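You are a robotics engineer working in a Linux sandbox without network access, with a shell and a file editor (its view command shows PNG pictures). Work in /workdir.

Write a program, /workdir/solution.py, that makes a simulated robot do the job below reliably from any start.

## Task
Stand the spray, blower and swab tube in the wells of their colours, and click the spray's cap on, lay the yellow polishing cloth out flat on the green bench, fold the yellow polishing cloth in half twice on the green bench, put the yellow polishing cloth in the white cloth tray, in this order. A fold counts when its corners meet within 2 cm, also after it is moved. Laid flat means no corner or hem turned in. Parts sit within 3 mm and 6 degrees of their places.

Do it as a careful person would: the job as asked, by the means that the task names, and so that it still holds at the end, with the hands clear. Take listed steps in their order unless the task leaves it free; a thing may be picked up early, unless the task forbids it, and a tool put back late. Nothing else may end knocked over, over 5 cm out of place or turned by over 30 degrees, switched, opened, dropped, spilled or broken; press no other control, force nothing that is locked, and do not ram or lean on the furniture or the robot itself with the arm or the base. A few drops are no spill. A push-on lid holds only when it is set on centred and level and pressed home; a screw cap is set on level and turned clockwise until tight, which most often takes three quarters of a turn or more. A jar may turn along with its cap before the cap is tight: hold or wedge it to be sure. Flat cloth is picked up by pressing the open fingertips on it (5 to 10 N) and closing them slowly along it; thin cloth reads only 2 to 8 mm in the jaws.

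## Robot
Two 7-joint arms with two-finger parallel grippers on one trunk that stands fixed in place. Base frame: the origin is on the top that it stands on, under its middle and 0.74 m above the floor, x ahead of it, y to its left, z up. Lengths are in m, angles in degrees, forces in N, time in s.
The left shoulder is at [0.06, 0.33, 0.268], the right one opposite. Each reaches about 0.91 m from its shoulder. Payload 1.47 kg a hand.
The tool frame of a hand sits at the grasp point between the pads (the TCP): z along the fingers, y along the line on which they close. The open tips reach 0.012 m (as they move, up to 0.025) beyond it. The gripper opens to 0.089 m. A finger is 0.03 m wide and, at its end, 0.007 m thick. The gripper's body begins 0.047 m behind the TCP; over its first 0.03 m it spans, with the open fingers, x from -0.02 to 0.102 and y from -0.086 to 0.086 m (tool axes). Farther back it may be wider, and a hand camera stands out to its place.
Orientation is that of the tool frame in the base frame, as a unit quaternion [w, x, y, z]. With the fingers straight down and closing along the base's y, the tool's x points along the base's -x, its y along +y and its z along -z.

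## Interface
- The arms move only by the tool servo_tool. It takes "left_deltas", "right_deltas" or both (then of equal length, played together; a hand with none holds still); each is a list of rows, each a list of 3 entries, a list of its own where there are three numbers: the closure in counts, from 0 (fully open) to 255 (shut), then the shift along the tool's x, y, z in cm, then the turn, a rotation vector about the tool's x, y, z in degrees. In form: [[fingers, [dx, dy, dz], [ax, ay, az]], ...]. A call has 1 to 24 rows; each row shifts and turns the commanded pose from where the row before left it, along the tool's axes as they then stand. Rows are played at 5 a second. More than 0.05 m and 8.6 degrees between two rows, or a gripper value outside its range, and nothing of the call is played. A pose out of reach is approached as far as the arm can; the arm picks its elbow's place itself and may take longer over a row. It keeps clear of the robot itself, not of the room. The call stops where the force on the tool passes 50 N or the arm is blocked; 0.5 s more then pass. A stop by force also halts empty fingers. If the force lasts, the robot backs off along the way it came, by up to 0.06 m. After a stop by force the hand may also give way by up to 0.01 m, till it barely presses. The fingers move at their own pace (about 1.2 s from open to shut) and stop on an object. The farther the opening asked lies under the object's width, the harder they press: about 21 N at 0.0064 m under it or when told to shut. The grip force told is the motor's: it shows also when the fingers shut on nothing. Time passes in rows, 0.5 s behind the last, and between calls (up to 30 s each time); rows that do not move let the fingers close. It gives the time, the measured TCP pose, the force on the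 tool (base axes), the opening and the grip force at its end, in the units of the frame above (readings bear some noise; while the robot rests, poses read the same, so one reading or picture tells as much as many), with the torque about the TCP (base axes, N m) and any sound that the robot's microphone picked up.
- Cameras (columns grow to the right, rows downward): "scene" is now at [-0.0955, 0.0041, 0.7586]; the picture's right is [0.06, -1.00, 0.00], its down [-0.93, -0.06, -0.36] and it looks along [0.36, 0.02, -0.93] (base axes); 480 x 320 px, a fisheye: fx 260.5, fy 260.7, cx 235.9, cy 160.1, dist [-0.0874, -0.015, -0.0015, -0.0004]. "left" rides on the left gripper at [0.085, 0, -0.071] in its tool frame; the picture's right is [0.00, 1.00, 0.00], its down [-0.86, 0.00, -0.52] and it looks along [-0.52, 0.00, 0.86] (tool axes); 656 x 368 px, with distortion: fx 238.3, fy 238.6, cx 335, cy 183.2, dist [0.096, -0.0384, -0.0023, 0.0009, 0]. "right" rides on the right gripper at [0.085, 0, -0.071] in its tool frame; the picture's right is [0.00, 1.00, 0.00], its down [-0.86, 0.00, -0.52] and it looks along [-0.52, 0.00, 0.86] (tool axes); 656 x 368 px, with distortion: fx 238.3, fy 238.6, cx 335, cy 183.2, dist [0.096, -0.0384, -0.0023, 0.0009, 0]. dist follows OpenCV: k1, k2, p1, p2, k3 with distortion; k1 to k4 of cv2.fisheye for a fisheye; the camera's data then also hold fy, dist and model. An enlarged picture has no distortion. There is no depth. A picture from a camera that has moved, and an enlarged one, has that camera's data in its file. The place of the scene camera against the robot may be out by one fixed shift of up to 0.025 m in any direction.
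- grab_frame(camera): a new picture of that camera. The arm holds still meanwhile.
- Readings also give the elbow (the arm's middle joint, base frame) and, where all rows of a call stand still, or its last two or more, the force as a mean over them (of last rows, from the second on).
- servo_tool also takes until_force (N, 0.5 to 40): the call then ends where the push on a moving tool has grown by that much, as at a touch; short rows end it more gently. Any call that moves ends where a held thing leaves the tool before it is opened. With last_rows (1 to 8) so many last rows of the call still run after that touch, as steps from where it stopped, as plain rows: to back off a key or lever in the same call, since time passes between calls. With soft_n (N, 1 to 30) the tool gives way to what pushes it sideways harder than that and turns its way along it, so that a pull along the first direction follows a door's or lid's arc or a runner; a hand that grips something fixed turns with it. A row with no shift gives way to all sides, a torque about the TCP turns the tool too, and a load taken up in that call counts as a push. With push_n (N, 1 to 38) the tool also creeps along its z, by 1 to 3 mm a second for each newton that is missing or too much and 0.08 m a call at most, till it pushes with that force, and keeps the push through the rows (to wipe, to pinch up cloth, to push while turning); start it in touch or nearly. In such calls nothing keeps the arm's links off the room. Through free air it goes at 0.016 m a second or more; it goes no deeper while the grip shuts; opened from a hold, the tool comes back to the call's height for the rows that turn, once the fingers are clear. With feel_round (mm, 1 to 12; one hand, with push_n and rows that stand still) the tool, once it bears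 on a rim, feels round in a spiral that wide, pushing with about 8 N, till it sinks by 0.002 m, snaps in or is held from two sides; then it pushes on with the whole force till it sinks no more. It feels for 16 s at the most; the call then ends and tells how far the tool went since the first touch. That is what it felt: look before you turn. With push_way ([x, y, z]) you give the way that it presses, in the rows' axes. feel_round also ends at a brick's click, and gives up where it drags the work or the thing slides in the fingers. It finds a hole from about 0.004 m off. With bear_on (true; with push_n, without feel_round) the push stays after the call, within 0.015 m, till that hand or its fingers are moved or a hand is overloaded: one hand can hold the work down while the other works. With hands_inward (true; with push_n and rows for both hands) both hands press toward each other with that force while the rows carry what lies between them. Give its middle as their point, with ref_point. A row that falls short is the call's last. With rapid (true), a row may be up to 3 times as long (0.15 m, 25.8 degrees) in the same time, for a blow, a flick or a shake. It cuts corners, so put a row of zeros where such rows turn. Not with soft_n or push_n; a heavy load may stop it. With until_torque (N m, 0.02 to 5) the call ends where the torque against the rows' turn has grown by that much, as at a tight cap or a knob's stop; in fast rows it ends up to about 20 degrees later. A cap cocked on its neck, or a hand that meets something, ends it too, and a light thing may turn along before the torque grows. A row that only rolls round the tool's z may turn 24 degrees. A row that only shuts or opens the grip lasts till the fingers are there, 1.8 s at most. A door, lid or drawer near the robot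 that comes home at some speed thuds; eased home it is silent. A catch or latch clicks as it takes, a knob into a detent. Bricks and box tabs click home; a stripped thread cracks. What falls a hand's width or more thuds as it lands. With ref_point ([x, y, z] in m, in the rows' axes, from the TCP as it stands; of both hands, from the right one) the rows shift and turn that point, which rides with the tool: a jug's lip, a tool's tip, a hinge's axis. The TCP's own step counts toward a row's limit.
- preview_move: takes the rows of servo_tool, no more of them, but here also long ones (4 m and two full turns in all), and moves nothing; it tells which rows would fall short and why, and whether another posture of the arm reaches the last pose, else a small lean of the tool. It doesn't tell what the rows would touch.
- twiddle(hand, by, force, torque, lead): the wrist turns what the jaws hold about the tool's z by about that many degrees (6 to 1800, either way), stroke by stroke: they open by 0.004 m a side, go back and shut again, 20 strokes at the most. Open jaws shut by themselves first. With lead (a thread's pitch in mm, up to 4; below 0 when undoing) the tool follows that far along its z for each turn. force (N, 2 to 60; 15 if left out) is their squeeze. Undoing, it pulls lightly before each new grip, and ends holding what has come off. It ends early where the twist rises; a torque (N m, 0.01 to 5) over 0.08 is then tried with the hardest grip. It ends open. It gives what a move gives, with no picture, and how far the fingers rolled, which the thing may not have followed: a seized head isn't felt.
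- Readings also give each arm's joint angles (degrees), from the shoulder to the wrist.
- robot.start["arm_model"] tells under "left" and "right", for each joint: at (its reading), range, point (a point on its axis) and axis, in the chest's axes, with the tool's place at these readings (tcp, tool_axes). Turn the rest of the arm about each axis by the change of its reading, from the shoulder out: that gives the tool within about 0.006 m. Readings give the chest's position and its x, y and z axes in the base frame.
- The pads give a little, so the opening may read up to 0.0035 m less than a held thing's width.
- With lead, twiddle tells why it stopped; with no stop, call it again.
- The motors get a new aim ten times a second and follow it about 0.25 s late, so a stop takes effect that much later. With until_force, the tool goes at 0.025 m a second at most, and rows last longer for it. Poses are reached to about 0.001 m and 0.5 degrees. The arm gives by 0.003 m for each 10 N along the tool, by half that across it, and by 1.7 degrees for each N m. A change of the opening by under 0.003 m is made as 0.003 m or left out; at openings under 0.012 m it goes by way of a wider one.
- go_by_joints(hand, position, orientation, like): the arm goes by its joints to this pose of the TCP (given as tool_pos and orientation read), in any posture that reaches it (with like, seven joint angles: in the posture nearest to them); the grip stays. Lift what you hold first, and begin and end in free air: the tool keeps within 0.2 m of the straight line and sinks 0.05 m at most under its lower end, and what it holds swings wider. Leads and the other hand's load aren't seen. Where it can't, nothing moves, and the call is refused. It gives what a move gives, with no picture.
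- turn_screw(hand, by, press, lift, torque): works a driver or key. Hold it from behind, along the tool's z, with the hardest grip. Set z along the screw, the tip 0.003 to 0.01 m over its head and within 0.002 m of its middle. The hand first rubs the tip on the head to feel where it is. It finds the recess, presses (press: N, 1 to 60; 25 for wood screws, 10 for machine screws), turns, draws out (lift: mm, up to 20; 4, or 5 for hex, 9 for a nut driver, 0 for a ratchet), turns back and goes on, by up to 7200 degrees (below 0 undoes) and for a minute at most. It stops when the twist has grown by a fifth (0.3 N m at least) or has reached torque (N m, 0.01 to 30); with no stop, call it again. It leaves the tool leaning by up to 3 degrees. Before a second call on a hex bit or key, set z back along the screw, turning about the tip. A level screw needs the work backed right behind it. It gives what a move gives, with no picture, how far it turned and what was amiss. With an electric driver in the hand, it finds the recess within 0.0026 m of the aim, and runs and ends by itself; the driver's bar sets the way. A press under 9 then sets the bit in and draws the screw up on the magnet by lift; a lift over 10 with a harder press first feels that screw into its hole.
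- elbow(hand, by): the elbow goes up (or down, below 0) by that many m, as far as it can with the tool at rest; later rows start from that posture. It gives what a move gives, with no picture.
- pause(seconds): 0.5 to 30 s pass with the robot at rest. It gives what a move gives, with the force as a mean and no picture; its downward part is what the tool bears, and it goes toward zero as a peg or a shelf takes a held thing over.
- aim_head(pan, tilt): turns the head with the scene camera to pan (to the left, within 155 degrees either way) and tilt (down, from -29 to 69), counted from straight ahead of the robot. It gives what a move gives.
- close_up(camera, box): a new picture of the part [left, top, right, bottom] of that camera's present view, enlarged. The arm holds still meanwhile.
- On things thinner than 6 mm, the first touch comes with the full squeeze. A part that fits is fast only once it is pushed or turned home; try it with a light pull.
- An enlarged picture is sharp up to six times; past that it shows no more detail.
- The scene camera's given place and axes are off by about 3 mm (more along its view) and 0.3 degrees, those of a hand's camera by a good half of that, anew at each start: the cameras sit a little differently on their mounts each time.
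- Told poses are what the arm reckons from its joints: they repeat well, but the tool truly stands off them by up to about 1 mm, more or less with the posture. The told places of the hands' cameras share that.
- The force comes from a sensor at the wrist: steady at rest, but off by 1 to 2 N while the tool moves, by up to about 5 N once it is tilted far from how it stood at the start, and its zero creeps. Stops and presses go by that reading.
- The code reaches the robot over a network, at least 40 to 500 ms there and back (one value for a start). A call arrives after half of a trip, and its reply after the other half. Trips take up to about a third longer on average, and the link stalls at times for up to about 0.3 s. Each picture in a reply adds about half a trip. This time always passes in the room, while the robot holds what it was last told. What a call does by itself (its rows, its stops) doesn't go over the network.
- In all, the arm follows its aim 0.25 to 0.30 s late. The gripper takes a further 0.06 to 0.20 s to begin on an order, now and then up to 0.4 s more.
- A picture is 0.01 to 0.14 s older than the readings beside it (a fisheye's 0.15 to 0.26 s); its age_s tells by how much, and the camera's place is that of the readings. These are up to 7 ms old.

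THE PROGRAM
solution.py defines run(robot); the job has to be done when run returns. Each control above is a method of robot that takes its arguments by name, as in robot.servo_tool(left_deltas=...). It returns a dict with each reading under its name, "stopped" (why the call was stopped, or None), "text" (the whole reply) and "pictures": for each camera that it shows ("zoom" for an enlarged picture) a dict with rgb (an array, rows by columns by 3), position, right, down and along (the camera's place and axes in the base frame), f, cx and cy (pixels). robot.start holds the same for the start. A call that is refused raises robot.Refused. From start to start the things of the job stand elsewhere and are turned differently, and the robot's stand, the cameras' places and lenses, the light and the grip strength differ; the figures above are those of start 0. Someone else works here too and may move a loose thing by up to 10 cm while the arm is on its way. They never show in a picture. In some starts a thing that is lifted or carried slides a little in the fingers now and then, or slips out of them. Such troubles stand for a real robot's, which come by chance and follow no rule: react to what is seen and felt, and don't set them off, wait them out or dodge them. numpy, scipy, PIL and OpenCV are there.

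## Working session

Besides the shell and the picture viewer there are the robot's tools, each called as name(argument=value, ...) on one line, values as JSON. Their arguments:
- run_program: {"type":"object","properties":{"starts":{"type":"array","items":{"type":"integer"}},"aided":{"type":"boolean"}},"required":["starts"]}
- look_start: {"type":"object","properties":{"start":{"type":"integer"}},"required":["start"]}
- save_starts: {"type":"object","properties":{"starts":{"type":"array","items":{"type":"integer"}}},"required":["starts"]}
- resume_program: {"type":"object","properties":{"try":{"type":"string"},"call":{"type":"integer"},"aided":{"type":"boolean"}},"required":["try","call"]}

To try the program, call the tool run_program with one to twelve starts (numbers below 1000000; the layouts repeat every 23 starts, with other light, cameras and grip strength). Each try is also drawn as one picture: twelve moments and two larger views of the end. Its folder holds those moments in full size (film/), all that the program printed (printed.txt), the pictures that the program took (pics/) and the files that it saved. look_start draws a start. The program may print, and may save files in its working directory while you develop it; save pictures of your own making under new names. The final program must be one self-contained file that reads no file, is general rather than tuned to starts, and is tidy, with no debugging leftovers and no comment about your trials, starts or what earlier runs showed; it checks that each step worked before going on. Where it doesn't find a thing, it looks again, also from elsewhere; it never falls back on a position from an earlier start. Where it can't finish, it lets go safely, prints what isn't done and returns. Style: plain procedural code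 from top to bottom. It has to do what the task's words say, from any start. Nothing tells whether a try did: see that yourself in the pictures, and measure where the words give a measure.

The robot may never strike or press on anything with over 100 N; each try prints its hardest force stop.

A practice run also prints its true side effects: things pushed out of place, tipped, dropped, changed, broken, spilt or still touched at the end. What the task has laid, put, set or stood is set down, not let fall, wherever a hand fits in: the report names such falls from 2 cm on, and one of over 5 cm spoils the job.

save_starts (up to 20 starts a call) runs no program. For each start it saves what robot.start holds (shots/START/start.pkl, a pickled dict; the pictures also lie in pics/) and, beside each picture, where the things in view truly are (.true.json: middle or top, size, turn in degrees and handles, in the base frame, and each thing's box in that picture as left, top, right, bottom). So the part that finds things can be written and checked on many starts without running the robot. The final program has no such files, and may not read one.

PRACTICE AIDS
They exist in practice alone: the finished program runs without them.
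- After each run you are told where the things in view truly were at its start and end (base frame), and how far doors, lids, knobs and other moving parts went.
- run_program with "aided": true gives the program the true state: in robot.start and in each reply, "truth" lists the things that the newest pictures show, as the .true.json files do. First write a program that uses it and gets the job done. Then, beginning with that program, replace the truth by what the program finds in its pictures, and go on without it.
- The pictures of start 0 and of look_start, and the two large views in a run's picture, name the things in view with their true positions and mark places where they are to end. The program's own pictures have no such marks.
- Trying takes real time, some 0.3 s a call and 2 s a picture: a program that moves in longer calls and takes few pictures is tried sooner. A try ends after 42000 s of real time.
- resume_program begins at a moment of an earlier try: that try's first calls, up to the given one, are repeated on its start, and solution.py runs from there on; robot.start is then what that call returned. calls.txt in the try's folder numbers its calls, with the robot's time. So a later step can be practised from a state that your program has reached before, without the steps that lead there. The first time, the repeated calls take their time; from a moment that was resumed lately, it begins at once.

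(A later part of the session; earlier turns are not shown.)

```bash
cd /workdir; cat src/a_core.py src/b_vision.py
```

```text
"""Racks a spray, a blower and a swab tube, caps the spray, then spreads, folds and stows a cloth.

Lengths are in m and angles in degrees. A pose is a pair (position, rotation matrix) in the base frame.
"""
import itertools

import cv2
import numpy as np
from scipy import ndimage, optimize
from scipy.spatial.transform import Rotation

HANDS = ("left", "right")
SIDE = {"left": 1, "right": -1}
UP = np.array([0.0, 0.0, 1.0])
OPEN = 0.0888
FINGER_REACH = 0.0245  # from the TCP to the tips of nearly shut fingers
WALL_X = -0.19
TRAVEL_Z = 0.23        # at this height a hand passes over everything on the bench

state = {}             # the robot, its last readings and what is known of the bench


class Trouble(Exception):
    """A step did not work."""


# ---------------------------------------------------------------- geometry

def vec(*values):
    return np.array(values, float)


def norm(v):
    return np.sqrt(np.square(v).sum(-1))


def unit(v):
    return v / max((v @ v) ** 0.5, 1e-9)


def cross(a, b):
    return vec(a[1] * b[2] - a[2] * b[1], a[2] * b[0] - a[0] * b[2], a[0] * b[1] - a[1] * b[0])


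def at_height(point, z):
    return vec(point[0], point[1], z)


def heading(yaw):
    return vec(np.cos(np.radians(yaw)), np.sin(np.radians(yaw)), 0)


def yaw_of(v):
    return np.degrees(np.arctan2(v[1], v[0]))


def wrap(angle):
    return (angle + 180) % 360 - 180


def turn(axis, angle):
    return cv2.Rodrigues(np.radians(angle) * np.asarray(axis, float))[0]


def angle_about(axis, a, b):
    return np.degrees(np.arctan2(cross(a, b) @ axis, a @ b))


def downward(yaw, tilt=0):
    """Fingers down, the camera on the side of yaw; tilt leans the fingers toward that side."""
    return turn(UP, yaw) @ np.diag([1.0, -1.0, -1.0]) @ turn([0, 1, 0], tilt)


def shifted(pose, shift):
    return pose[0] + shift, pose[1]


def between(a, b, share):
    spin = Rotation.from_matrix(a[1].T @ b[1]).as_rotvec()
    return a[0] + (b[0] - a[0]) * share, a[1] @ cv2.Rodrigues(spin * share)[0]


def turn_between(a, b):
    return np.degrees(np.arccos(np.clip((np.trace(a[1].T @ b[1]) - 1) / 2, -1, 1)))


# ---------------------------------------------------------------- reach and clearance

def shoulder(hand):
    return vec(0.06, 0.33 * SIDE[hand], 0.268)


def posture(hand, pose):
    """Joint angles, elbow and wrist of an easy elbow-up posture for a pose, or None if there is none."""
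    upper, fore = 0.2977, 0.3512
    along = pose[1][:, 2]
    knuckle = pose[0] - 0.247 * along - shoulder(hand)
    offset = unit(cross(along, cross(UP, knuckle)))
    for _ in range(12):
        wrist = knuckle - 0.076 * offset
        out, span = unit(at_height(wrist, 0)), min(max(norm(wrist), 0.1), 0.645)
        lean = np.arctan2(wrist @ out, wrist[2]) - np.arccos((upper**2 + span**2 - fore**2) / (2 * upper * span))
        elbow = upper * (out * np.sin(lean) + UP * np.cos(lean))
        slope = np.arctan2((wrist - elbow) @ out, (wrist - elbow)[2]) + np.radians(12.75)
        forearm = out * np.sin(slope) + UP * np.cos(slope)
        wanted = unit(forearm - (forearm @ along) * along)
        wanted *= np.sign(wanted @ cross(along, cross(UP, out)))
        miss, offset = norm(wanted - offset), unit(offset + 1.5 * wanted)
        if miss < 0.01:
            break
    hinge, mirror, j2 = cross(offset, along), -SIDE[hand], np.degrees(lean) - 10.16
    joints = vec(mirror * yaw_of(out), j2, 0, (np.degrees(slope) - j2) % 360,
                 mirror * angle_about(forearm, cross(UP, out), hinge), angle_about(hinge, forearm, along),
                 mirror * angle_about(along, offset, pose[1][:, 0]))
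    easy = (miss < 0.05 and span < 0.635 and abs(joints[0]) < 125 and joints[3] < 177 and abs(joints[4]) < 75
            and -85 < joints[5] < 165 and abs(joints[6]) < 166 and shoulder(hand)[0] + elbow[0] > WALL_X + 0.135)
    return (joints, shoulder(hand) + elbow, shoulder(hand) + wrist) if easy else None


def finger_reach(width):
    """From the TCP to the fingertips, which move in arcs."""
    return np.interp(width, (0, 0.022, 0.044, 0.067, OPEN), (FINGER_REACH, 0.0253, 0.0238, 0.0196, 0.0123))


def hand_spheres(pose, width):
    """Spheres (x, y, z, radius) that cover a hand with this opening."""
    tip = min(finger_reach(width), FINGER_REACH)
    spheres = [(0.091, 0, -0.083, 0.023), (0.055, 0, -0.11, 0.012), (-0.045, 0, -0.1, 0.025),
               (0, 0, -0.072, 0.026), (0, 0, -0.17, 0.042), (0, 0, -0.225, 0.048)]
    for s in (-1, 1):
        spheres += [(0, s * 0.027, -0.072, 0.026), (0, s * 0.017, -0.115, 0.037),
                    (0, s * (0.042 + 0.34 * width), -0.056, 0.016), (0, s * (width / 2 + 0.008), -0.025, 0.015)]
        spheres += [(x, s * (width / 2 + 0.005), z, 0.007) for x in (-0.009, 0.009) for z in (tip - 0.006, 0)]
    spheres = np.array(spheres)
    return np.c_[pose[0] + spheres[:, :3] @ pose[1].T, spheres[:, 3]]


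def gap_to_posts(spheres, posts):
    """The least gap between spheres and upright cylinders (x, y, radius, top)."""
    posts = np.array(posts, float).reshape(-1, 4)
    aside = norm(spheres[:, None, :2] - posts[:, :2]) - posts[:, 2]
    above = spheres[:, None, 2] - posts[:, 3]
    gaps = np.hypot(np.maximum(aside, 0), np.maximum(above, 0)) - spheres[:, None, 3]
    return gaps.min(initial=1.0)


def robot_posts():
    return [(0, 0, 0.05, 1.0)] + [(*shoulder(hand)[:2], 0.065, 0.36) for hand in HANDS]


def backed_off(pose, distance):
    return shifted(pose, -distance * pose[1][:, 2])


def raised(pose, z):
    return at_height(pose[0], max(z, pose[0][2])), pose[1]


def unfolded(hand, pose, radius=0.3):
    """A pose shifted outward till the wrist is this far from the shoulder, lest the elbow swing back to the wall."""
    wrist = at_height(backed_off(pose, 0.247)[0] - shoulder(hand), 0)
    return shifted(pose, max(radius - norm(wrist), 0) * unit(wrist))


def approach(hand, pose):
    """The poses from travel height down to a pose."""
    return [unfolded(hand, raised(backed_off(pose, 0.1), TRAVEL_Z)), shifted(backed_off(pose, 0.045), 0.03 * UP),
            backed_off(pose, 0.025), pose]


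# ---------------------------------------------------------------- moving

def command(name, **arguments):
    robot = state["robot"]
    try:
        reply = getattr(robot, name)(**arguments)
    except robot.Refused as refusal:
        raise Trouble(f"{name} was refused: {refusal}")
    if "left_tool_pos" in reply:
        take_readings(reply)
    state["heard"] += str(reply.get("heard") or "")
    return reply


def take_readings(reply):
    state["readings"] = reply
    for hand in HANDS:
        w, x, y, z = reading(hand, "orientation")
        state["pose"][hand] = vec(*reading(hand, "tool_pos")), Rotation.from_quat([x, y, z, w]).as_matrix()


def reading(hand, name):
    return state["readings"][f"{hand}_{name}"]


def pose_of(hand):
    return state["pose"][hand]


def play(paths, openings=None, **options):
    """Sends the hands through lists of poses and of openings, one row each. Returns why they stopped early, or None."""
    rows = {}
    for hand, path in paths.items():
        widths = [state["opening"][hand]] * len(path) if openings is None else openings
        state["opening"][hand] = widths[-1]
        rows[hand] = [[int(round(255 * (1 - width / OPEN))), (100 * a[1].T @ (b[0] - a[0])).tolist(),
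                       Rotation.from_matrix(a[1].T @ b[1]).as_rotvec(degrees=True).round(6).tolist()]
                      for width, a, b in zip(widths, [pose_of(hand)] + path, path)]
    for first in range(0, len(path), 24):
        part = {f"{hand}_deltas": rows[hand][first:first + 24] for hand in rows}
        stopped = command("servo_tool", **part, **options)["stopped"]
        if stopped:
            return stopped
    return None


def glide(*waypoints, step=0.04, **options):
    """Moves straight through waypoints ({hand: pose}). Returns why it stopped early, or None."""
    last = {hand: pose_of(hand) for hand in waypoints[0]}
    paths = {hand: [] for hand in last}
    for goal in waypoints:
        count = 1 + int(max(max(norm(goal[hand][0] - last[hand][0]) / step,
                                turn_between(last[hand], goal[hand]) / 8) for hand in goal))
        for hand in goal:
            paths[hand] += [between(last[hand], goal[hand], (k + 1) / count) for k in range(count)]
        last = goal
    return play(paths, **options)


def move(*waypoints, step=0.04):
    """Moves straight through waypoints and makes sure that the hands arrived."""
    stopped = glide(*waypoints, step=step)
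    if stopped or any(norm(pose_of(hand)[0] - pose[0]) > 0.012 for hand, pose in waypoints[-1].items()):
        raise Trouble(f"a move fell short ({stopped or 'out of reach'})")


def set_opening(hands, width):
    play({hand: [pose_of(hand)] for hand in hands}, [width])


def swing(hand, pose):
    """Takes an empty hand by its joints through free air, into an easy posture."""
    x, y, z, w = Rotation.from_matrix(pose[1]).as_quat().tolist()
    easy = posture(hand, pose)
    if easy is None:
        raise Trouble("a pose is out of easy reach")
    stopped = command("go_by_joints", hand=hand, position=pose[0].tolist(), orientation=[w, x, y, z],
                      like=easy[0].tolist())["stopped"]
    if stopped:
        raise Trouble(f"a move fell short ({stopped})")


# ---------------------------------------------------------------- seeing

def project(picture, points):
    """Pixel places of points in the base frame."""
    seen = (np.asarray(points) - picture["position"]) @ picture["axes"].T
    depth = np.maximum(seen[..., 2], 1e-3)
    x, y = seen[..., 0] / depth, seen[..., 1] / depth
    k1, k2, p1, p2, k3 = picture["dist"]
    r2 = np.minimum(x * x + y * y, 3)
    scale = 1 + r2 * (k1 + r2 * (k2 + r2 * k3))
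    x, y = x * scale + 2 * p1 * x * y + p2 * (r2 + 2 * x * x), y * scale + 2 * p2 * x * y + p1 * (r2 + 2 * y * y)
    return np.stack([picture["cx"] + picture["f"] * x, picture["cy"] + picture["fy"] * y], -1)


def point_under(picture, pixel, z):
    """The point at height z that a pixel shows."""
    lens = vec([picture["f"], 0, picture["cx"]], [0, picture["fy"], picture["cy"]], [0, 0, 1])
    ray = np.append(cv2.undistortPoints(vec([pixel]), lens, vec(*picture["dist"])).ravel(), 1) @ picture["axes"]
    return picture["position"] + ray * (z - picture["position"][2]) / min(ray[2], -1e-3)


def ramp(values, low, high):
    return np.clip((values - low) / (high - low), 0, 1)


def develop(hand, shot):
    """Adds the corrected camera place and a map of each colour, judged against the bench's green.

    The camera's place is steadier than the tool's readings, so the hand's pose is taken from it."""
    picture = {"fy": shot["f"], "dist": np.zeros(5), **shot, "blurred": {},
               "axes": np.array([shot["right"], shot["down"], shot["along"]])}
    position, axes = pose_of(hand)
    mount = state["mount"].setdefault(hand, dict(
        picture, position=(shot["position"] - position) @ axes, axes=picture["axes"] @ axes, shift=np.zeros(3)))
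    axes = Rotation.from_matrix(picture["axes"].T @ mount["axes"]).as_matrix()
    state["pose"][hand] = shot["position"] - axes @ mount["position"], axes
    picture["position"] = shot["position"] + axes @ mount["shift"]
    picture["smooth"] = cv2.GaussianBlur(np.float32(shot["rgb"]), (0, 0), 0.8)
    r, g, b = cv2.split(picture["smooth"] + 4)
    warm, cold = np.log(r / g), np.log(b / g)
    greenish = (warm > -0.7) & (warm < -0.12) & (cold > -0.35) & (cold < 0.1) & (cold > warm)
    if greenish.mean() > 0.12 or hand not in state["bench_colour"]:
        state["bench_colour"][hand] = [np.median(channel[greenish]) for channel in (warm, cold, g)]
    bench_warm, bench_cold, bench_light = state["bench_colour"][hand]
    warm, cold, light = warm - bench_warm, cold - bench_cold, g / bench_light
    blue = cold - 0.5 * warm
    picture["light"] = light
    picture["colour"] = {
        "red": ramp(warm + np.minimum(cold, 0), 0.4, 0.9),
        "green": ramp(np.minimum(-warm, -cold), 0.04, 0.24),
        "blue": ramp(blue, 0.08, 0.28),
        "navy": ramp(blue, 0.2, 0.5),
        "pale": ramp(blue, 0.15, 0.28) * ramp(-blue, -0.55, -0.42) * ramp(light, 0.7, 0.9),
        "yellow": ramp(np.minimum(-cold, 2 * warm), 0.15, 0.75),
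        "white": ramp(warm, 0.04, 0.16) * ramp(-np.abs(blue), -0.3, -0.2) * ramp(light, 0.8, 1.1),
        "bench": ramp(-np.maximum(np.abs(warm), 2 * np.abs(cold)), -0.22, -0.14) * ramp(light, 0.3, 0.5),
        "dark": ramp(-light, -0.85, -0.4)}
    return picture


def photograph(hand):
    return develop(hand, command("grab_frame", camera=hand)["pictures"][hand])


def close_up(hand, points, margin=12):
    """An enlarged picture of these points, taken by a hand's camera."""
    position, axes = pose_of(hand)
    mount = state["mount"][hand]
    pixels = project(dict(mount, position=position + axes @ mount["position"], axes=mount["axes"] @ axes.T),
                     np.reshape(points, (-1, 3)))
    size = vec(*mount["rgb"].shape[1::-1])
    half = size / 2 * np.clip(((np.ptp(pixels, axis=0) + 2 * margin) / size).max(), 0.25, 1)
    middle = np.clip((pixels.min(0) + pixels.max(0)) / 2, half, size - half)
    box = [int(edge) for edge in (*(middle - half), *(middle + half))]
    return develop(hand, command("close_up", camera=hand, box=box)["pictures"]["zoom"])


def sample(image, pixels):
    pixels = np.float32(pixels)
    return cv2.remap(image, pixels.reshape(-1, pixels.shape[-2], 2), None, cv2.INTER_LINEAR)


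def in_view(picture, points):
    pixels = project(picture, points)
    return np.all((pixels > 2) & (pixels < vec(*picture["rgb"].shape[1::-1]) - 4), -1)


def bench_grid(cell):
    """The points of a map of the bench's top; rows run along x, columns along y."""
    x, y = np.mgrid[WALL_X:0.8:cell, -0.7:0.7:cell]
    return np.stack([x, y, 0 * x], -1)


def outline(picture, points, count=96):
    """Spots along the outline of a convex body in a picture, their outward normals, and its length."""
    hull = cv2.convexHull(np.float32(project(picture, points)))[:, 0]
    edges = np.roll(hull, -1, 0) - hull
    ends = np.cumsum(norm(edges) + 1e-6)
    marks = (np.arange(count) + 0.5) / count * ends[-1]
    index = np.searchsorted(ends, marks)
    ways = edges[index] / (norm(edges[index])[:, None] + 1e-6)
    return hull[index] + edges[index] - ways * (ends[index] - marks)[:, None], ways[:, ::-1] * [1, -1], ends[-1]


def contrast(picture, parts, gap, crisp=False):
    """How much of the outlines of coloured parts (colour, points) lies on that colour's border: 0 to 1.

    With crisp, a spot counts most where it lies on the very middle of the picture's edge."""
    total = length = 0
    for colour, points in parts:
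        if (colour, gap) not in picture["blurred"]:
            picture["blurred"][colour, gap] = cv2.GaussianBlur(picture["colour"][colour], (0, 0), gap / 2)
        spots, outward, size = outline(picture, points)
        inside, outside = sample(picture["blurred"][colour, gap], [spots - gap * outward, spots + gap * outward])
        worth = inside - outside
        if crisp:
            a, b, c, d = sample(picture["smooth"], [spots + k * outward for k in (-3.5, -0.8, 0.8, 3.5)])
            worth = np.maximum(worth, 0) * norm(b - c) / (norm(a - d) + 12)
        total, length = total + worth.mean() * size, length + size
    return total / length


def fit(picture, model, guess, reach):
    """Adjusts the parameters of model(parameters), starting about reach around a guess.

    Returns the score and the parameters."""
    best, reach = np.array(guess, float), np.array(reach)
    pixels = reach[0] * picture["f"] / norm(model(best)[0][1].mean(0) - picture["position"])
    for gap, crisp in ((np.clip(round(pixels), 2, 16), False), (np.clip(round(pixels / 3), 2, 5), False), (3, True)):
        steps = reach * (0.7 if crisp else gap) / pixels
        best = best + steps * optimize.minimize(
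            lambda v: -contrast(picture, model(best + v * steps), gap, crisp), np.zeros(len(best)),
            method="Nelder-Mead", options=dict(initial_simplex=np.eye(len(best) + 1, len(best), -1),
                                               xatol=0.06, fatol=1, maxfev=150)).x
    return contrast(picture, model(best), 2), best


def blobs(picture, colour, least=12):
    """The middles of the largest patches of a colour."""
    patches = cv2.morphologyEx(np.uint8(picture["colour"][colour] > 0.5), cv2.MORPH_OPEN, np.ones((3, 3)))
    _, _, stats, middles = cv2.connectedComponentsWithStats(patches)
    areas = stats[1:, cv2.CC_STAT_AREA]
    return [middles[1 + k] for k in np.argsort(-areas)[:6] if areas[k] >= least]


def blank(picture, parts):
    """A copy of a picture without the colours of these parts."""
    colours = dict(picture["colour"])
    for colour, points in parts:
        cover = np.ones_like(colours[colour])
        cv2.fillConvexPoly(cover, cv2.convexHull(np.int32(np.clip(project(picture, points), -5000, 5000))), 0)
        for name in ("blue", "navy", "pale") if colour in ("blue", "navy") else (colour,):
            colours[name] = colours[name] * cv2.erode(cover, np.ones((5, 5)))
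    return dict(picture, colour=colours, blurred={})


def fingertips(pose):
    corners = [itertools.product((-0.0138, 0.0162), (s * 0.0444, s * 0.0514), (-0.007, 0.0103)) for s in (-1, 1)]
    return [("dark", pose[0] + vec(*box) @ pose[1].T) for box in corners]


def calibrate_camera(hand):
    """Finds how a hand's camera truly sits, from where it sees the open fingertips."""
    photograph(hand)
    picture = close_up(hand, [points for _, points in fingertips(pose_of(hand))])
    pose = pose_of(hand)
    score, shift = fit(picture, lambda v: fingertips(shifted(pose, -pose[1] @ v)), np.zeros(3), [0.002] * 3)
    if score > 0.25 and norm(shift) < 0.008:
        state["mount"][hand]["shift"] += shift
```

```bash
cd /workdir; cat src/e_cloth.py
```

```text
# ---------------------------------------------------------------- seeing the cloth

CLOTH = (0.29, 0.37)   # its short and its long side
THICKNESS = 0.001
CELL = 0.002           # the spacing of the points of its outline


def free_area():
    """The limits (near, far, right, left) of the bench's clear part, beside the tray and the rack."""
    top = cv2.morphologyEx(np.uint8(state["bench"]), cv2.MORPH_OPEN, np.ones((7, 7)))
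    grid = bench_grid(0.005)
    beside = max(tray_parts(*state["tray"])[0][1][:, 1].max(), *(well[1] + 0.035 for well in state["wells"].values()))
    return 0.13, grid[top.sum(1) > 20, 0, 0].max(), beside, grid[0, top.sum(0) > 20, 1].max()


def cloth_outline(picture, z=0.003):
    """Evenly spaced points around the cloth, counterclockwise, or None."""
    grid = bench_grid(CELL)
    _, far, _, left = free_area()
    yellow = sample(picture["colour"]["yellow"], project(picture, grid + z * UP)) > 0.45
    yellow &= (grid[..., 0] < far + 0.05) & (grid[..., 1] < left + 0.01) & (grid[..., 1] > state["tray"][1] - 0.2)
    borders, _ = cv2.findContours(cv2.morphologyEx(np.uint8(yellow), cv2.MORPH_OPEN, np.ones((3, 3))),
                                  cv2.RETR_EXTERNAL, cv2.CHAIN_APPROX_NONE)
    border = max(borders, key=cv2.contourArea, default=None)
    if border is None or cv2.contourArea(border) * CELL**2 < 0.006:
        return None
    points = ndimage.gaussian_filter1d(grid[border[:, 0, 1], border[:, 0, 0]], 1, axis=0, mode="wrap")
    points = points if area_of(points) > 0 else points[::-1]
    way = np.cumsum(norm(points - np.roll(points, 1, 0)))
    return np.transpose([np.interp(np.arange(0, way[-1], CELL), way, values, period=way[-1]) for values in points.T])


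def area_of(points):
    return np.cross(points, np.roll(points, -1, 0))[:, 2].sum() / 2


def look_at_cloth(*first):
    """The cloth's outline as seen from above; first are lookouts to try before the usual ones."""
    for hand, pose in first + (("left", (vec(0.48, 0.16, 0.42), downward(0, 5))),
                               ("right", (vec(0.40, -0.12, 0.40), downward(60, 15))),
                               ("left", (vec(0.42, 0.10, 0.30), downward(-30, -15)))):
        points = cloth_outline(look_from(hand, pose))
        if points is not None:
            sharper = cloth_outline(close_up(hand, points, 20))
            return points if sharper is None else sharper
    raise Trouble("the cloth was not found")


def corner_near(picture, guess, u, v, z=0.003):
    """The corner within 4 cm of a guess whose hems run off along u and v, or None."""
    steps = np.arange(-0.04, 0.1, 0.001)
    grid = at_height(guess, z) + steps[:, None, None] * u + steps[:, None] * v
    yellow, bench = (sample(picture["colour"][name], project(picture, grid)) for name in ("yellow", "bench"))
    borders = [np.maximum(np.gradient(yellow, axis=axis), 0) * ndimage.maximum_filter(bench, 11) for axis in (0, 1)]
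    runs = [np.cumsum(ndimage.gaussian_filter1d(border, 2, axis), 1 - axis) for axis, border in enumerate(borders)]
    hems = np.array([runs[0][:80, 50:130] - runs[0][:80, 5:85], runs[1][50:130, :80] - runs[1][5:85, :80]])
    best = np.unravel_index(np.argmax(np.sqrt(np.maximum(hems, 0)).sum(0)), (80, 80))
    return at_height(grid[best], 0) if hems[:, best[0], best[1]].min() > 1.2 else None


def line_through(points):
    """The middle and the direction of a run of points, and how far they stray from that line."""
    middle = points.mean(0)
    way = np.linalg.svd(points - middle, full_matrices=False)[2][0]
    return middle, way * np.sign(way @ (points[-1] - points[0])), np.std((points - middle) @ cross(UP, way))


def find_tips(points):
    """The jutting spots of an outline, each with the ways of its two edges and how much it is like a true corner."""
    ahead, behind = np.roll(points, -8, 0) - points, points - np.roll(points, 8, 0)
    bend = np.degrees(np.arctan2(np.cross(behind, ahead)[:, 2], (behind * ahead).sum(1)))
    tips = []
    for index in np.flatnonzero((bend > 35) & (bend == ndimage.maximum_filter1d(bend, 19, mode="wrap"))):
        (_, onward, stray_a), (_, back, stray_b) = (
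            line_through(points.take(index + way * np.arange(3, 19), 0, mode="wrap")) for way in (1, -1))
        angle = angle_about(UP, onward, back) % 360
        worth = (ramp(-abs(angle - 88), -50, -12) * (0.4 + 0.6 * ramp(bend[index], 45, 75))
                 * (0.5 + 0.5 * ramp(-max(stray_a, stray_b), -0.002, -0.0006)))
        tips.append(dict(index=index, point=points[index], onward=onward, back=back, angle=angle, worth=worth))
    return tips


def fit_rectangle(points):
    """The corners of the four-sided figure whose sides follow the outline best, counterclockwise."""
    corners = np.c_[cv2.boxPoints(cv2.minAreaRect(np.float32(points[:, :2]))), np.zeros(4)]
    corners = corners if area_of(corners) > 0 else corners[::-1]
    sides = []
    for a, b in zip(corners, np.roll(corners, -1, 0)):
        along, inward = (points - a) @ (b - a) / norm(b - a) ** 2, (points - a) @ cross(UP, unit(b - a))
        run = points[(np.abs(along - 0.5) < 0.42) & (inward < 0.045)]
        if len(run) < 10:
            return corners
        sides.append(line_through(run[np.argsort(run @ (b - a))]))
    return np.array([a + u * cross(b - a, v)[2] / cross(u, v)[2]
                     for (a, u, _), (b, v, _) in zip(sides[-1:] + sides, sides)])


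def shape_of(points):
    """The corners of the outline's rectangle, its sides' lengths, and how far the outline strays from it."""
    corners = fit_rectangle(points)
    polygon = np.float32(corners[:, :2])
    stray = max(abs(cv2.pointPolygonTest(polygon, point[:2].tolist(), True)) for point in points)
    missing = max(norm(points - corner).min() for corner in corners)
    return corners, norm(np.roll(corners, -1, 0) - corners), max(stray, missing)


def is_flat(points):
    _, sides, stray = shape_of(points)
    return stray < 0.011 and np.all(np.sort(sides) > np.repeat(CLOTH, 2) - 0.018)


# ---------------------------------------------------------------- holding the cloth

PINCH = 0.036          # the opening with which flat cloth is pinched
OFF_HEM = 0.044        # how far inside a hem the inner finger stands then, so that the outer one bears on the hem
OFF_CORNER = 0.037     # how far from a corner a hem is pinched


def tips_of(hand):
    return pose_of(hand)[0] + FINGER_REACH * pose_of(hand)[1][:, 2]


def tips_at(point, axes):
    """The pose in which the shut fingertips are over a point, their lowest edge at its height."""
    return point - FINGER_REACH * axes[:, 2] + (0.015 * abs(axes[2, 0]) + 0.007 * abs(axes[2, 1])) * UP, axes


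def pinned(tip, axes, width, toward):
    """The pose in which one fingertip is at a point, and the other lies width away on the side of toward."""
    return tip - finger_reach(width) * axes[:, 2] + width / 2 * np.sign(axes[:, 1] @ toward) * axes[:, 1], axes


def leaning(hand, tips, yaw):
    """The pose with the fingertips at a point, the fingers as nearly straight down as the arm's reach allows."""
    out = at_height(tips - shoulder(hand), 0)
    reach = np.clip(norm(out), 0.235 + 0.42 * tips[2], 0.07 + np.sqrt(0.615**2 - tips[2] ** 2))
    lean = np.degrees(np.arcsin(np.clip((reach - norm(out)) / 0.247, -0.9, 0.9)))
    return tips_at(tips, turn(cross(UP, unit(out)), lean) @ downward(yaw))


def arm_spheres(hand, pose):
    _, elbow, wrist = posture(hand, pose)
    links = np.vstack([np.linspace(shoulder(hand), elbow, 4), np.linspace(elbow, wrist, 6)])
    return np.vstack([hand_spheres(pose, PINCH), np.c_[links, np.full(len(links), 0.055)]])


def is_clear(waypoints):
    """Whether the hands can go through waypoints in easy postures, clear of each other and of the bench's things."""
    posts = bench_posts()
    if any(clearance(hand, [point[hand] for point in waypoints], PINCH, posts) < 0.004 for hand in waypoints[0]):
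        return False
    for point in waypoints if len(waypoints[0]) == 2 else []:
        a, b = (arm_spheres(hand, point[hand]) for hand in HANDS)
        if (norm(a[:, None, :3] - b[:, :3]) - a[:, None, 3] - b[:, 3]).min() < 0.012:
            return False
    return True


def poses_at(grips, middle, yaw, half):
    """The poses of hands that hold the cloth on a line; grips tells each hand's end of it and its own turn from it."""
    return {hand: leaning(hand, middle + end * half * heading(yaw), yaw + own) for hand, (end, own) in grips.items()}


def through(grips, stations):
    """Waypoints through stations (middle, yaw, half), close enough together to follow their curve."""
    waypoints = []
    for a, b in zip(stations, stations[1:]):
        swept = wrap(b[1] - a[1])
        count = 1 + int(max(norm(b[0] - a[0]) / 0.07, abs(swept) / 15))
        waypoints += [poses_at(grips, a[0] + share * (b[0] - a[0]), a[1] + share * swept, a[2] + share * (b[2] - a[2]))
                      for share in np.arange(count) / count]
    return waypoints + [poses_at(grips, *stations[-1])]


def landing(hem, way):
    """The points through which the fingertips bring a held hem down on a point, facing the yaw way."""
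    profile = ((0.03, 0.04), (-0.005, 0.022), (-0.004, 0.013), (0, 0.005))
    return [hem - (OFF_HEM + behind) * heading(way) + z * UP for behind, z in profile]


def laying(grips, half, way, length, hem):
    """The waypoints that draw hanging cloth along the yaw way till its held hem lies at a point, or None.

    Its lower edge is first swept flat over the bench, lest it roll under."""
    near, _, right, _ = free_area()
    hang = length - OFF_HEM
    for run_up in (0.1, 0.07, 0.04, 0.01, -0.02):
        profile = ((run_up + 0.04, hang + 0.022), (run_up + 0.02, hang + 0.005), (0.2 * run_up - 0.03, hang - 0.04))
        points = [hem - (length + behind) * heading(way) + z * UP for behind, z in profile] + landing(hem, way)
        waypoints = through(grips, [(point, way + 90, half) for point in points])
        if points[0][0] > near + 0.02 and points[0][1] > right + half and is_clear(waypoints):
            return waypoints
    return None


def lifting(grips, middle, yaw, half, hung, way):
    """The waypoints that lift a held edge to the point hung, turned to face along the yaw way."""
    return through(grips, [(at_height(middle, 0.3 * hung[2]), yaw, half),
                           (at_height(middle, min(hung[2], 0.24)), yaw, half), (hung, way + 90, half)])


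def plan_hold(spots, way, hung, lay, halves=()):
    """How hands can pinch their spots, hang the cloth at the point hung and lay it down facing the yaw way, or None.

    A spot is (point, way of the held edge, end of that edge); lay(grips, half, way) plans the laying."""
    (first, edge, _), (last, _, _) = (pick(spots.values(), key=lambda spot: spot[2]) for pick in (min, max))
    middle, yaw, half = (first + last) / 2, yaw_of(last - first if len(spots) == 2 else edge), norm(last - first) / 2
    for turns in itertools.product((0, 180), repeat=len(spots)):
        grips = {hand: (spots[hand][2], own) for hand, own in zip(spots, turns)}
        poses = {hand: pinned(point + 0.003 * UP, downward(yaw_of(edge) + grips[hand][1]), PINCH, cross(edge, UP))
                 for hand, (point, edge, _) in spots.items()}
        lift = lifting(grips, middle, yaw, half, hung, way)
        if is_clear([poses] + lift) and all(lay(grips, max(half, wide), way) for wide in halves or [half]):
            return dict(spots=spots, poses=poses, grips=grips, lift=lift, hung=hung, half=half, way=way, lay=lay)
    return None


def first_plan(plans):
    plan = next(filter(None, plans), None)
    if plan is None:
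        raise Trouble("there is no room to take the cloth")
    return plan


def has_cloth(hands):
    return all(reading(hand, "width") > 0.0007 for hand in hands)


def aloft(hand, pose):
    return leaning(hand, at_height(pose[0], TRAVEL_Z - 0.02), yaw_of(pose[1][:, 0]))


def hover_over(poses):
    """Brings the hands to travel height over these poses."""
    for count, hand in enumerate(sorted(poses)):
        (swing if count else send_alone)(hand, aloft(hand, poses[hand]))


def pinch(hand, point, out, yaw, width=PINCH, step=0.0):
    """Pins the cloth at a point with one finger, and sweeps the other up to it from the side of out.

    The hand rolls where the pinning finger stands higher by a step. Returns whether it has taken cloth."""
    def pose(opening, z):
        roll = np.degrees(np.arcsin(step / (max(opening, 0.025) + 0.007)))
        return pinned(at_height(point, step + z), turn(cross(UP, out), roll) @ downward(yaw), opening, out)
    state["opening"][hand] = width
    move({hand: pose(width, 0.04)}, step=0.03)
    set_opening([hand], width)
    glide({hand: pose(width, 0.012)}, {hand: pose(width, 0.003)}, step=0.007)
    play({hand: [pose_of(hand)] * 4}, push_n=7, bear_on=True)
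    z, openings = pose_of(hand)[0][2] - pose(width, 0)[0][2], np.r_[np.linspace(width, 0.012, 9), [0] * 4]
    play({hand: [pose(opening, z) for opening in openings]}, openings, push_n=7)
    if not has_cloth([hand]):
        glide({hand: raised(pose_of(hand), 0.06)}, step=0.015)
    return has_cloth([hand])


def draw(waypoints, step=0.025):
    """Carries the cloth through waypoints, and makes sure that the hands still have it."""
    move(*waypoints, step=step)
    if not has_cloth(waypoints[0]):
        raise Trouble("the cloth slipped from the fingers")


def inward(hand, hands):
    """The way from a hand to the middle of these hands."""
    return unit(at_height(np.mean([tips_of(other) for other in hands], 0) - tips_of(hand), 0))


def let_go(hands, way):
    """Draws the leading fingers away; where the hands are level and low, pressed down so that they smooth the pinch out.

    Then lifts the hands a little, nearer together lest the cloth cling to them."""
    widths = np.r_[[0] * 3, np.linspace(0.012, PINCH + 0.003, 9), [PINCH + 0.003] * 2]
    for hand in hands:
        tips, axes = tips_of(hand), pose_of(hand)[1]
        press = dict(push_n=5) if tips[2] < 0.01 and abs(axes[2, 1]) < 0.02 else {}
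        play({hand: [shifted(pinned(tips, axes, width, way), (not press) * width * abs(axes[2, 1]) * UP)
                     for width in widths]}, widths, **press)
    glide({hand: shifted(pose_of(hand), 0.005 * UP) for hand in hands},
          {hand: shifted(pose_of(hand), 0.012 * inward(hand, hands) + 0.035 * UP) for hand in hands}, step=0.01)


def lift_off(hands):
    """Takes the empty hands up to travel height, and feels whether the cloth still ties them together."""
    for _ in range(3):
        set_opening(hands, 0.05)
        closer = {hand: 0.015 * inward(hand, hands) for hand in hands}
        glide({hand: aloft(hand, shifted(pose_of(hand), closer[hand])) for hand in hands})
        if len(hands) == 1 or not glide({hand: shifted(pose_of(hand), -3 * closer[hand]) for hand in hands},
                                        step=0.01, until_force=5):
            return
        glide({hand: shifted(pose_of(hand), 3 * closer[hand] - 0.12 * UP) for hand in hands}, step=0.02)
    raise Trouble("the cloth clings to the fingers")


def set_down(hands):
    """Lowers whatever cloth the hands still hold to the bench, and lets go."""
    near, far, right, left = free_area()
    holding = [hand for hand in hands if has_cloth([hand]) and state["opening"][hand] == 0]
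    if holding:
        middle = np.mean([tips_of(hand) for hand in holding], 0)
        shift = np.clip(middle, (near + 0.2, right + 0.1, 0.012), (far - 0.15, left - 0.2, 0.012)) - middle
        shift *= 1 if middle[2] > 0.05 else UP
        glide({hand: leaning(hand, tips_of(hand) + shift + 0.01 * inward(hand, holding), yaw_of(pose_of(hand)[1][:, 0]))
               for hand in holding}, step=0.03)
    let_go(hands, np.zeros(3))
    lift_off(hands)


def stretch(grips, middle, yaw, half):
    """Draws the hands apart till the cloth between them is taut. Returns half their distance with a little slack."""
    glide(*(poses_at(grips, middle, yaw, wider) for wider in np.arange(half, 0.24, 0.02)), step=0.01, until_force=2.5)
    return norm(tips_of("left") - tips_of("right")) / 2 - 0.005


# ---------------------------------------------------------------- spreading the cloth

def corner_pinch(tip, end):
    """Where to pinch a tip at the first (-1) or the last (1) end of a hem, and that hem's counterclockwise way."""
    hem = tip["onward"] if end < 0 else -tip["back"]
    return tip["point"] - end * OFF_CORNER * hem + OFF_HEM * cross(UP, hem), hem, end


def rank_pairs(points, released):
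    """Pairs of tips in counterclockwise order, with first those most likely to be the two ends of one hem."""
    ranked = []
    for a, b in itertools.permutations(find_tips(points), 2):
        chord = b["point"] - a["point"]
        run = points.take(range(a["index"], b["index"] + len(points) * (b["index"] < a["index"])), 0, mode="wrap")
        if norm(chord) > 0.23 and len(run) < 0.56 * len(points):
            straight = ramp(-np.abs((run - a["point"]) @ cross(UP, unit(chord))).max(), -0.06, -0.015)
            side = max(ramp(-abs(norm(chord) - length + 0.008), -0.05, -0.015) for length in CLOTH)
            again = sum(any(norm(tip["point"] - spot) < 0.075 for spot in released) for tip in (a, b))
            ranked.append((a["worth"] + b["worth"] + side * (0.4 + 0.6 * straight) + 2 * min(norm(chord), 0.42)
                           - (0, 0.2, 0.9)[again], a, b))
    ranked.sort(key=lambda pair: -pair[0])
    return [(a, b) for worth, a, b in ranked if worth > max(1.3, ranked[0][0] - 0.7)]


def spreading(grips, half, way):
    """The waypoints that lay the whole cloth down along the yaw way, or None."""
    _, far, right, left = free_area()
    width = 2 * (half + OFF_CORNER)
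    length = np.interp(width, (0.1, 0.3, 0.35, 0.4, 0.46), (0.43, CLOTH[1], CLOTH[0], CLOTH[0], 0.24))
    middle = vec(far - 0.03 - (max(width, 0.32) if way % 180 else length) / 2, (right + left) / 2 - 0.01, 0)
    return laying(grips, half, way, length, middle + length / 2 * heading(way))


def spread_plans(points, released):
    """Ways to take the cloth, the best first: by two tips, else by one, which draws it out for the next round.

    It is always laid down with the outer fingers leading, so that its hem is not left turned in."""
    _, _, right, left = free_area()
    hung = vec(0.4, (right + left) / 2 - 0.04, 0.34)
    for a, b in rank_pairs(points, released):
        options = [({"right": corner_pinch(a, -1), "left": corner_pinch(b, 1)}, 0),
                   ({"left": corner_pinch(a, -1), "right": corner_pinch(b, 1)}, 180)]
        for spots, way in options[::1 if a["point"][1] < b["point"][1] else -1]:
            yield plan_hold(spots, way, hung, spreading, [side / 2 - OFF_CORNER for side in CLOTH])
    tips = sorted(find_tips(points), key=lambda tip: -tip["worth"] - 4 * norm(tip["point"] - points.mean(0)))
    for (hand, way), tip, end in itertools.product((("left", 90), ("right", 0), ("right", -90)), tips, (-1, 1)):
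        yield plan_hold({hand: corner_pinch(tip, end)}, way, hung + 0.1 * UP, spreading)


def hang_and_lay(plan):
    """Carries out a plan to take the cloth up and lay it down. Returns where the hands let it go."""
    grips, way, half = plan["grips"], plan["way"], plan["half"]
    hover_over(plan["poses"])
    for hand, (point, hem, _) in plan["spots"].items():
        out, yaw = cross(hem, UP), yaw_of(hem) + grips[hand][1]
        if not (pinch(hand, point, out, yaw) or pinch(hand, point + 0.008 * out, out, yaw, PINCH + 0.006)):
            raise Trouble("the fingers missed the cloth")
    draw(plan["lift"])
    half = half and stretch(grips, plan["hung"], way + 90, half)
    draw(first_plan(plan["lay"](grips, half + more, way) for more in (0, 0.004, 0.008)))
    released = [at_height(tips_of(hand), 0) for hand in grips]
    let_go(grips, heading(way))
    lift_off(grips)
    return released


def spread_cloth():
    """Lays the cloth out flat. Returns its outline."""
    released = []
    for _ in range(12):
        points = look_at_cloth()
        if is_flat(points):
            return points
        plan = first_plan(spread_plans(points, released))
        try:
            released = hang_and_lay(plan)
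        except Trouble:
            released = [point for point, _, _ in plan["spots"].values()]
            set_down(plan["grips"])
    raise Trouble("the cloth could not be laid out flat")
```

```bash
cd /workdir; cat src/f_fold.py src/z_main.py
```

```text
# ---------------------------------------------------------------- the first fold

LOWER_LAG = 0.21       # how far the lower hem trails the hands when half of the cloth has been laid


def take_corner(hand, spot, own):
    """Looks at a corner of the flat cloth from close by, and scoops up its hem beside it."""
    point, hem, end = spot
    out = cross(hem, UP)
    for _ in range(3):
        move({hand: leaning(hand, at_height(point, 0.09), yaw_of(hem) + own)})
        guess = point + end * OFF_CORNER * hem + OFF_HEM * out
        corner = corner_near(photograph(hand), guess, -end * hem, -out)
        if corner is None or norm(at_height(corner - guess, 0)) > 0.025:
            raise Trouble("the cloth's corner is not where it was")
        if pinch(hand, point + at_height(corner - guess, 0), out, yaw_of(hem) + own):
            return
    raise Trouble("the fingers missed the cloth")


def lower_hem():
    """The middle of the place for the lower hem: along x, up to the far edge, where the left hand can get under it."""
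    _, far, right, _ = free_area()
    return vec(far - 0.018 - CLOTH[1] / 2, max(right + 0.08, far - 0.555), 0)


def laying_over(grips, half, middle, yaw):
    """The waypoints that bring the held hem down on the lower hem, which runs through middle along yaw."""
    points = [middle - 0.1 * heading(yaw - 90) + 0.075 * UP] + landing(middle + 0.002 * heading(yaw - 90), yaw - 90)
    return through(grips, [(point, yaw, half) for point in points])


def laying_half(grips, half, way):
    """The waypoints that sweep the lower half of the hanging cloth onto the bench and turn back over it, or None."""
    hang, hem = CLOTH[0] - OFF_HEM, lower_hem()
    profile = ((-0.08, hang + 0.02), (0.075, hang - 0.03), (LOWER_LAG, 0.09), (0.15, 0.087), (0.1, 0.075))
    waypoints = through(grips, [(hem - ahead * heading(way) + z * UP, way + 90, half) for ahead, z in profile])
    return waypoints if is_clear(waypoints + laying_over(grips, half, hem, way + 90)) else None


def first_fold_plans(corners):
    """Ways to take the flat cloth by both ends of a long hem."""
    tips = [dict(point=corners[k], onward=unit(corners[k - 3] - corners[k]), back=unit(corners[k - 1] - corners[k]))
            for k in range(4)]
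    hems = sorted(zip(tips, tips[1:] + tips), key=lambda hem: -norm(hem[0]["point"] - hem[1]["point"]))[:2]
    hung = lower_hem() + [0, -0.05, CLOTH[0]]
    for (a, b), (first, last) in itertools.product(sorted(hems, key=lambda hem: -hem[0]["onward"] @ [1, -1, 0]),
                                                   (HANDS, HANDS[::-1])):
        yield plan_hold({first: corner_pinch(a, -1), last: corner_pinch(b, 1)}, -90, hung, laying_half)


def fold_lengthwise(points):
    """Hangs the flat cloth by a long hem, lays its lower half on the bench, and lays the upper half back over that."""
    plan = first_plan(first_fold_plans(fit_rectangle(points)))
    grips, way = plan["grips"], plan["way"]
    hover_over(plan["poses"])
    for hand, (_, own) in grips.items():
        take_corner(hand, plan["spots"][hand], own)
    first, last = (tips_of(hand) for hand in grips)
    half = max(norm(last - first) / 2 - 0.001, CLOTH[1] / 2 - OFF_CORNER - 0.004)
    draw(lifting(grips, (first + last) / 2, yaw_of(last - first), half, plan["hung"], way))
    draw(first_plan([laying_half(grips, half, way)]))
    along = heading(way + 90)
    first, last = (corner_near(photograph(hand), lower_hem() + end * (half + OFF_CORNER) * along, -end * along,
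                               -heading(way), 0.002) for hand, (end, _) in grips.items())
    if first is None or last is None or abs(norm(last - first) - CLOTH[1]) > 0.025:
        raise Trouble("the cloth's lower half did not lie flat")
    draw(laying_over(grips, half, (first + last) / 2, yaw_of(last - first)), step=0.015)
    let_go(grips, heading(yaw_of(last - first) - 90))
    lift_off(grips)


# ---------------------------------------------------------------- the second fold

OVERHANG = 0.016       # how far the strip is slid over the bench's edge, to be taken by its faces
OFF_SIDE = 0.065       # how far from its open corner the strip's end is taken


def look_at_folded(length):
    """The corners of the folded cloth, counterclockwise from the near open one. Makes sure that it is neat."""
    corners, _, stray = shape_of(look_at_cloth(("left", (lower_hem() + [0.12, 0.07, 0.3], downward(0, 10)))))
    corners = np.roll(corners, -np.argmin(corners @ [1, 1, 0]), 0) * [1, 1, 0]
    excess = norm(np.roll(corners, -1, 0) - corners) - np.tile([length, CLOTH[0] / 2], 2) - 0.004
    if stray > 0.025 or np.abs(excess).max() > 0.025:
        raise Trouble("the cloth's corners do not meet")
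    return corners


def bench_edge(picture, y):
    """Where the bench's far edge is in x, as a picture shows it on both sides of y."""
    x, across = np.meshgrid(free_area()[1] + np.arange(-0.03, 0.03, 0.0005), y + np.linspace(-0.2, 0.2, 41))
    bench = sample(picture["colour"]["bench"], project(picture, np.stack([x, across, 0 * x], -1)))
    clear = (bench[:, :20].min(1) > 0.5) & (bench[:, -20:].max(1) < 0.5)
    if clear.sum() < 3:
        raise Trouble("the bench's edge was not found")
    return x[0, 0] + 0.0005 * np.median((bench[clear] > 0.3).sum(1))


def slide_strip(corners, distance):
    """Slides the strip along its crease, by a fingertip on that: there both layers follow."""
    along = unit(corners[2] - corners[3])
    spot = (corners[2] - (0.025 + max(distance, 0.02)) * along if distance > 0 else corners[3] + 0.07 * along)
    pose = tips_at(spot - 0.012 * cross(UP, along) + 0.004 * UP, downward(yaw_of(along) - 90))
    hover_over({"left": pose})
    state["opening"]["left"] = 0
    move({"left": shifted(pose, 0.03 * UP)})
    glide({"left": pose}, step=0.007)
    play({"left": [shifted(pose, share * distance * along) for share in np.r_[0, 0, np.linspace(0, 1, 11)]]}, push_n=3)
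    glide({"left": shifted(pose_of("left"), 0.04 * UP)}, step=0.02)


def end_pose(tip, along, lean, width=0):
    """The pose in which the left hand leans along the strip, with its far fingertip at a point."""
    return pinned(tip, turn(cross(UP, along), lean) @ downward(yaw_of(along) - 90), width, -along)


def clamp_end(spot, along):
    """Brings a finger up under the strip's end where it overhangs the bench's edge, and shuts the other on it.

    Returns the hand's lean."""
    def path(lean):
        deep = 0.01 - 0.08 * np.sin(np.radians(lean))
        return [end_pose(spot + out * along + z * UP, along, lean, 0.08)
                for out, z in ((0.035, 0.03), (0.035, deep), (0.014, deep), (0.006, -0.008), (0.004, 0.002))]
    lean = first_plan(lean for lean in (25, 22, 19, 16) if all(posture("left", pose) for pose in path(lean)))
    hover_over({"left": path(lean)[0]})
    state["opening"]["left"] = 0.08
    move({"left": path(lean)[0]})
    move({"left": path(lean)[1]}, step=0.012)
    move(*({"left": pose} for pose in path(lean)[2:]), step=0.005)
    widths = np.r_[np.linspace(0.08, 0.012, 9), [0] * 4]
    play({"left": [end_pose(spot + 0.004 * along + (0.005 - width / 27) * UP, along, lean, width) for width in widths]},
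         widths)
    return lean


def take_end(corners):
    """Slides the strip over the bench's edge and takes both layers of that end. Returns its corners and the hand's lean."""
    edge = bench_edge(photograph("left"), corners[1][1])
    for _ in range(5):
        along = unit(corners[1] - corners[0] + corners[2] - corners[3])
        end = corners[1] + OFF_SIDE * unit(corners[2] - corners[1])
        overhang = (end[0] - edge) / along[0]
        if abs(overhang - OVERHANG) > 0.005:
            slide_strip(corners, OVERHANG + 0.002 - overhang)
        else:
            lean = clamp_end(end - overhang * along, along)
            if reading("left", "width") > 0.0022:
                return corners, along, lean
            let_go(["left"], -along)
        corners = look_at_folded(CLOTH[1])
    raise Trouble("the strip's end could not be taken")


def fold_crosswise(corners):
    """Carries the strip's far end over to its near end."""
    corners, along, lean = take_end(corners)
    start, across = at_height(tips_of("left"), 0), cross(UP, along)
    aside, in_jaws = (start - corners[1]) @ across, (corners[1] - start) @ along

    def arc(corner, *stations):
        goal = corner + aside * across + (in_jaws + 0.01) * along
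        back = next((back for back in (15, 10, 5) if posture("left", end_pose(goal, along, -back))), 0)
        return [{"left": end_pose(start + share * (goal - start) + z * UP, along, tilt * (lean if tilt > 0 else back))}
                for share, z, tilt in stations]
    draw(arc(corners[0], (0.05, 0.035, 0.8), (0.15, 0.065, 0.4), (0.33, 0.085, 0), (0.7, 0.08, -0.7), (0.85, 0.06, -1)),
         step=0.02)
    corner = corner_near(photograph("left"), corners[0], along, across, 0.004)
    corner = corners[0] if corner is None or norm(corner - corners[0]) > 0.02 else corner
    draw(arc(corner, (0.94, 0.04, -1), (1, 0.022, -1)), step=0.015)
    let_go(["left"], -along)


# ---------------------------------------------------------------- stowing the cloth

OFF_CREASE = 0.04      # how far inside its last crease the packet is pinned


def stowing(grip, facing, trail, own):
    """The waypoints that swing the packet round on the bench and draw it over the tray's rim; trail is its length behind the grip.

    It is kept low all the way: hanging, its layers would shift."""
    x, y, tray_yaw = state["tray"]
    way = min((tray_yaw + 90, tray_yaw - 90), key=lambda way: heading(way)[1])
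    inside = TRAY_HALF[1] - 0.004
    end = min(trail + 0.011 - inside, inside - 0.024)
    line = [vec(x, y, z) + ahead * heading(way)
            for ahead, z in ((-0.2, 0.012), (-0.15, 0.042), (0, 0.042), (end + 0.004, 0.038), (end, 0.012))]
    stations = [(at_height(grip, 0.012), facing), (at_height(grip, 0.012) + 0.035 * heading(facing - 35), facing - 45)]
    stations += [(point, way - 2) for point in line]
    return through({"right": (0, own)}, [(point, yaw, 0) for point, yaw in stations])


def look_at_tray():
    """Finds the tray anew. Returns the outline of the cloth, where that is in view."""
    x, y, _ = state["tray"]
    picture = look_from("right", (vec(x + 0.07, y, 0.26), downward(0, 5)))
    tray = find_tray(picture)
    state["tray"] = state["tray"] if tray is None else tray
    return cloth_outline(picture, TRAY_FLOOR + 0.004)


def stow_cloth(corners):
    """Takes the packet by its last crease, which encloses all layers, and draws it into the tray."""
    look_at_tray()
    out = unit(corners[1] - corners[0] + corners[2] - corners[3])
    grip = (corners[1] + corners[2]) / 2 - OFF_CREASE * out
    waypoints = stowing(grip, yaw_of(out), ((grip - corners) @ out).max(), 90)
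    hover_over(waypoints[0])
    if not pinch("right", grip, out, yaw_of(out) + 90, OFF_CREASE + 0.01, 4 * THICKNESS):
        raise Trouble("the fingers missed the cloth")
    draw(waypoints, step=0.02)
    set_opening(["right"], reading("right", "width") + 0.012)
    glide({"right": shifted(pose_of("right"), 0.05 * UP)}, step=0.012)


def check_stowed():
    """Makes sure that the packet lies in the tray, and is still neat."""
    points = look_at_tray()
    x, y, yaw = state["tray"]
    if points is None or np.any(np.abs((points - [x, y, 0]) @ turn(UP, yaw))[:, :2] > TRAY_HALF[:2]):
        raise Trouble("the cloth does not lie in the tray")
    _, sides, stray = shape_of(points)
    if stray > 0.025 or np.abs(np.sort(sides) - np.repeat(CLOTH, 2) / 2 - 0.004).max() > 0.025:
        raise Trouble("the cloth's corners do not meet")


# ---------------------------------------------------------------- the job

def let_go_safely():
    """Sets down whatever the hands hold."""
    for hand in HANDS:
        if state["opening"][hand] == 0 and reading(hand, "width") > 0.009:
            position, axes = pose_of(hand)
            glide({hand: (at_height(position, FINGER_REACH), axes)}, step=0.005, until_force=4)
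            set_opening([hand], min(reading(hand, "width") + 0.014, OPEN))
    holding = [hand for hand in HANDS if state["opening"][hand] == 0 and has_cloth([hand])]
    if holding:
        set_down(holding)


def attempt(step, *arguments):
    """Runs a step. Returns what went wrong, or None."""
    try:
        step(*arguments)
        return None
    except Trouble as trouble:
        if step is not let_go_safely:
            attempt(let_go_safely)
        return str(trouble)


def do_cloth():
    fold_lengthwise(spread_cloth())
    fold_crosswise(look_at_folded(CLOTH[1]))
    stow_cloth(look_at_folded(CLOTH[1] / 2))
    check_stowed()


def clear_hand(hand):
    rise(hand)
    swing(hand, parking(hand))


def run(robot):
    state.update(robot=robot, pose={}, mount={}, bench_colour={}, things={}, done=[], wells=None, tray=None,
                 bench=False, heard="", doubts=[], opening=dict.fromkeys(HANDS, OPEN))
    take_readings(robot.start)
    undone = {"the job": attempt(survey_bench)}
    if not undone["the job"]:
        for name in 2 * list(THINGS):
            if name not in state["done"] and (name != "cap" or "spray" in state["done"]):
                undone[f"putting the {name} in its place"] = attempt(put_home, name)
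        if "spray" not in state["done"]:
            undone["putting the cap in its place"] = "the spray is not in its well"
        for _ in range(3):
            undone["folding and stowing the cloth"] = attempt(do_cloth)
            if not undone["folding and stowing the cloth"]:
                break
    for hand in HANDS:
        undone[f"taking the {hand} hand clear"] = attempt(clear_hand, hand)
    for step, reason in undone.items():
        if reason:
            print(f"Not done: {step}, as {reason}.")
    for doubt in state["doubts"]:
        print(f"Not sure: {doubt}.")
```

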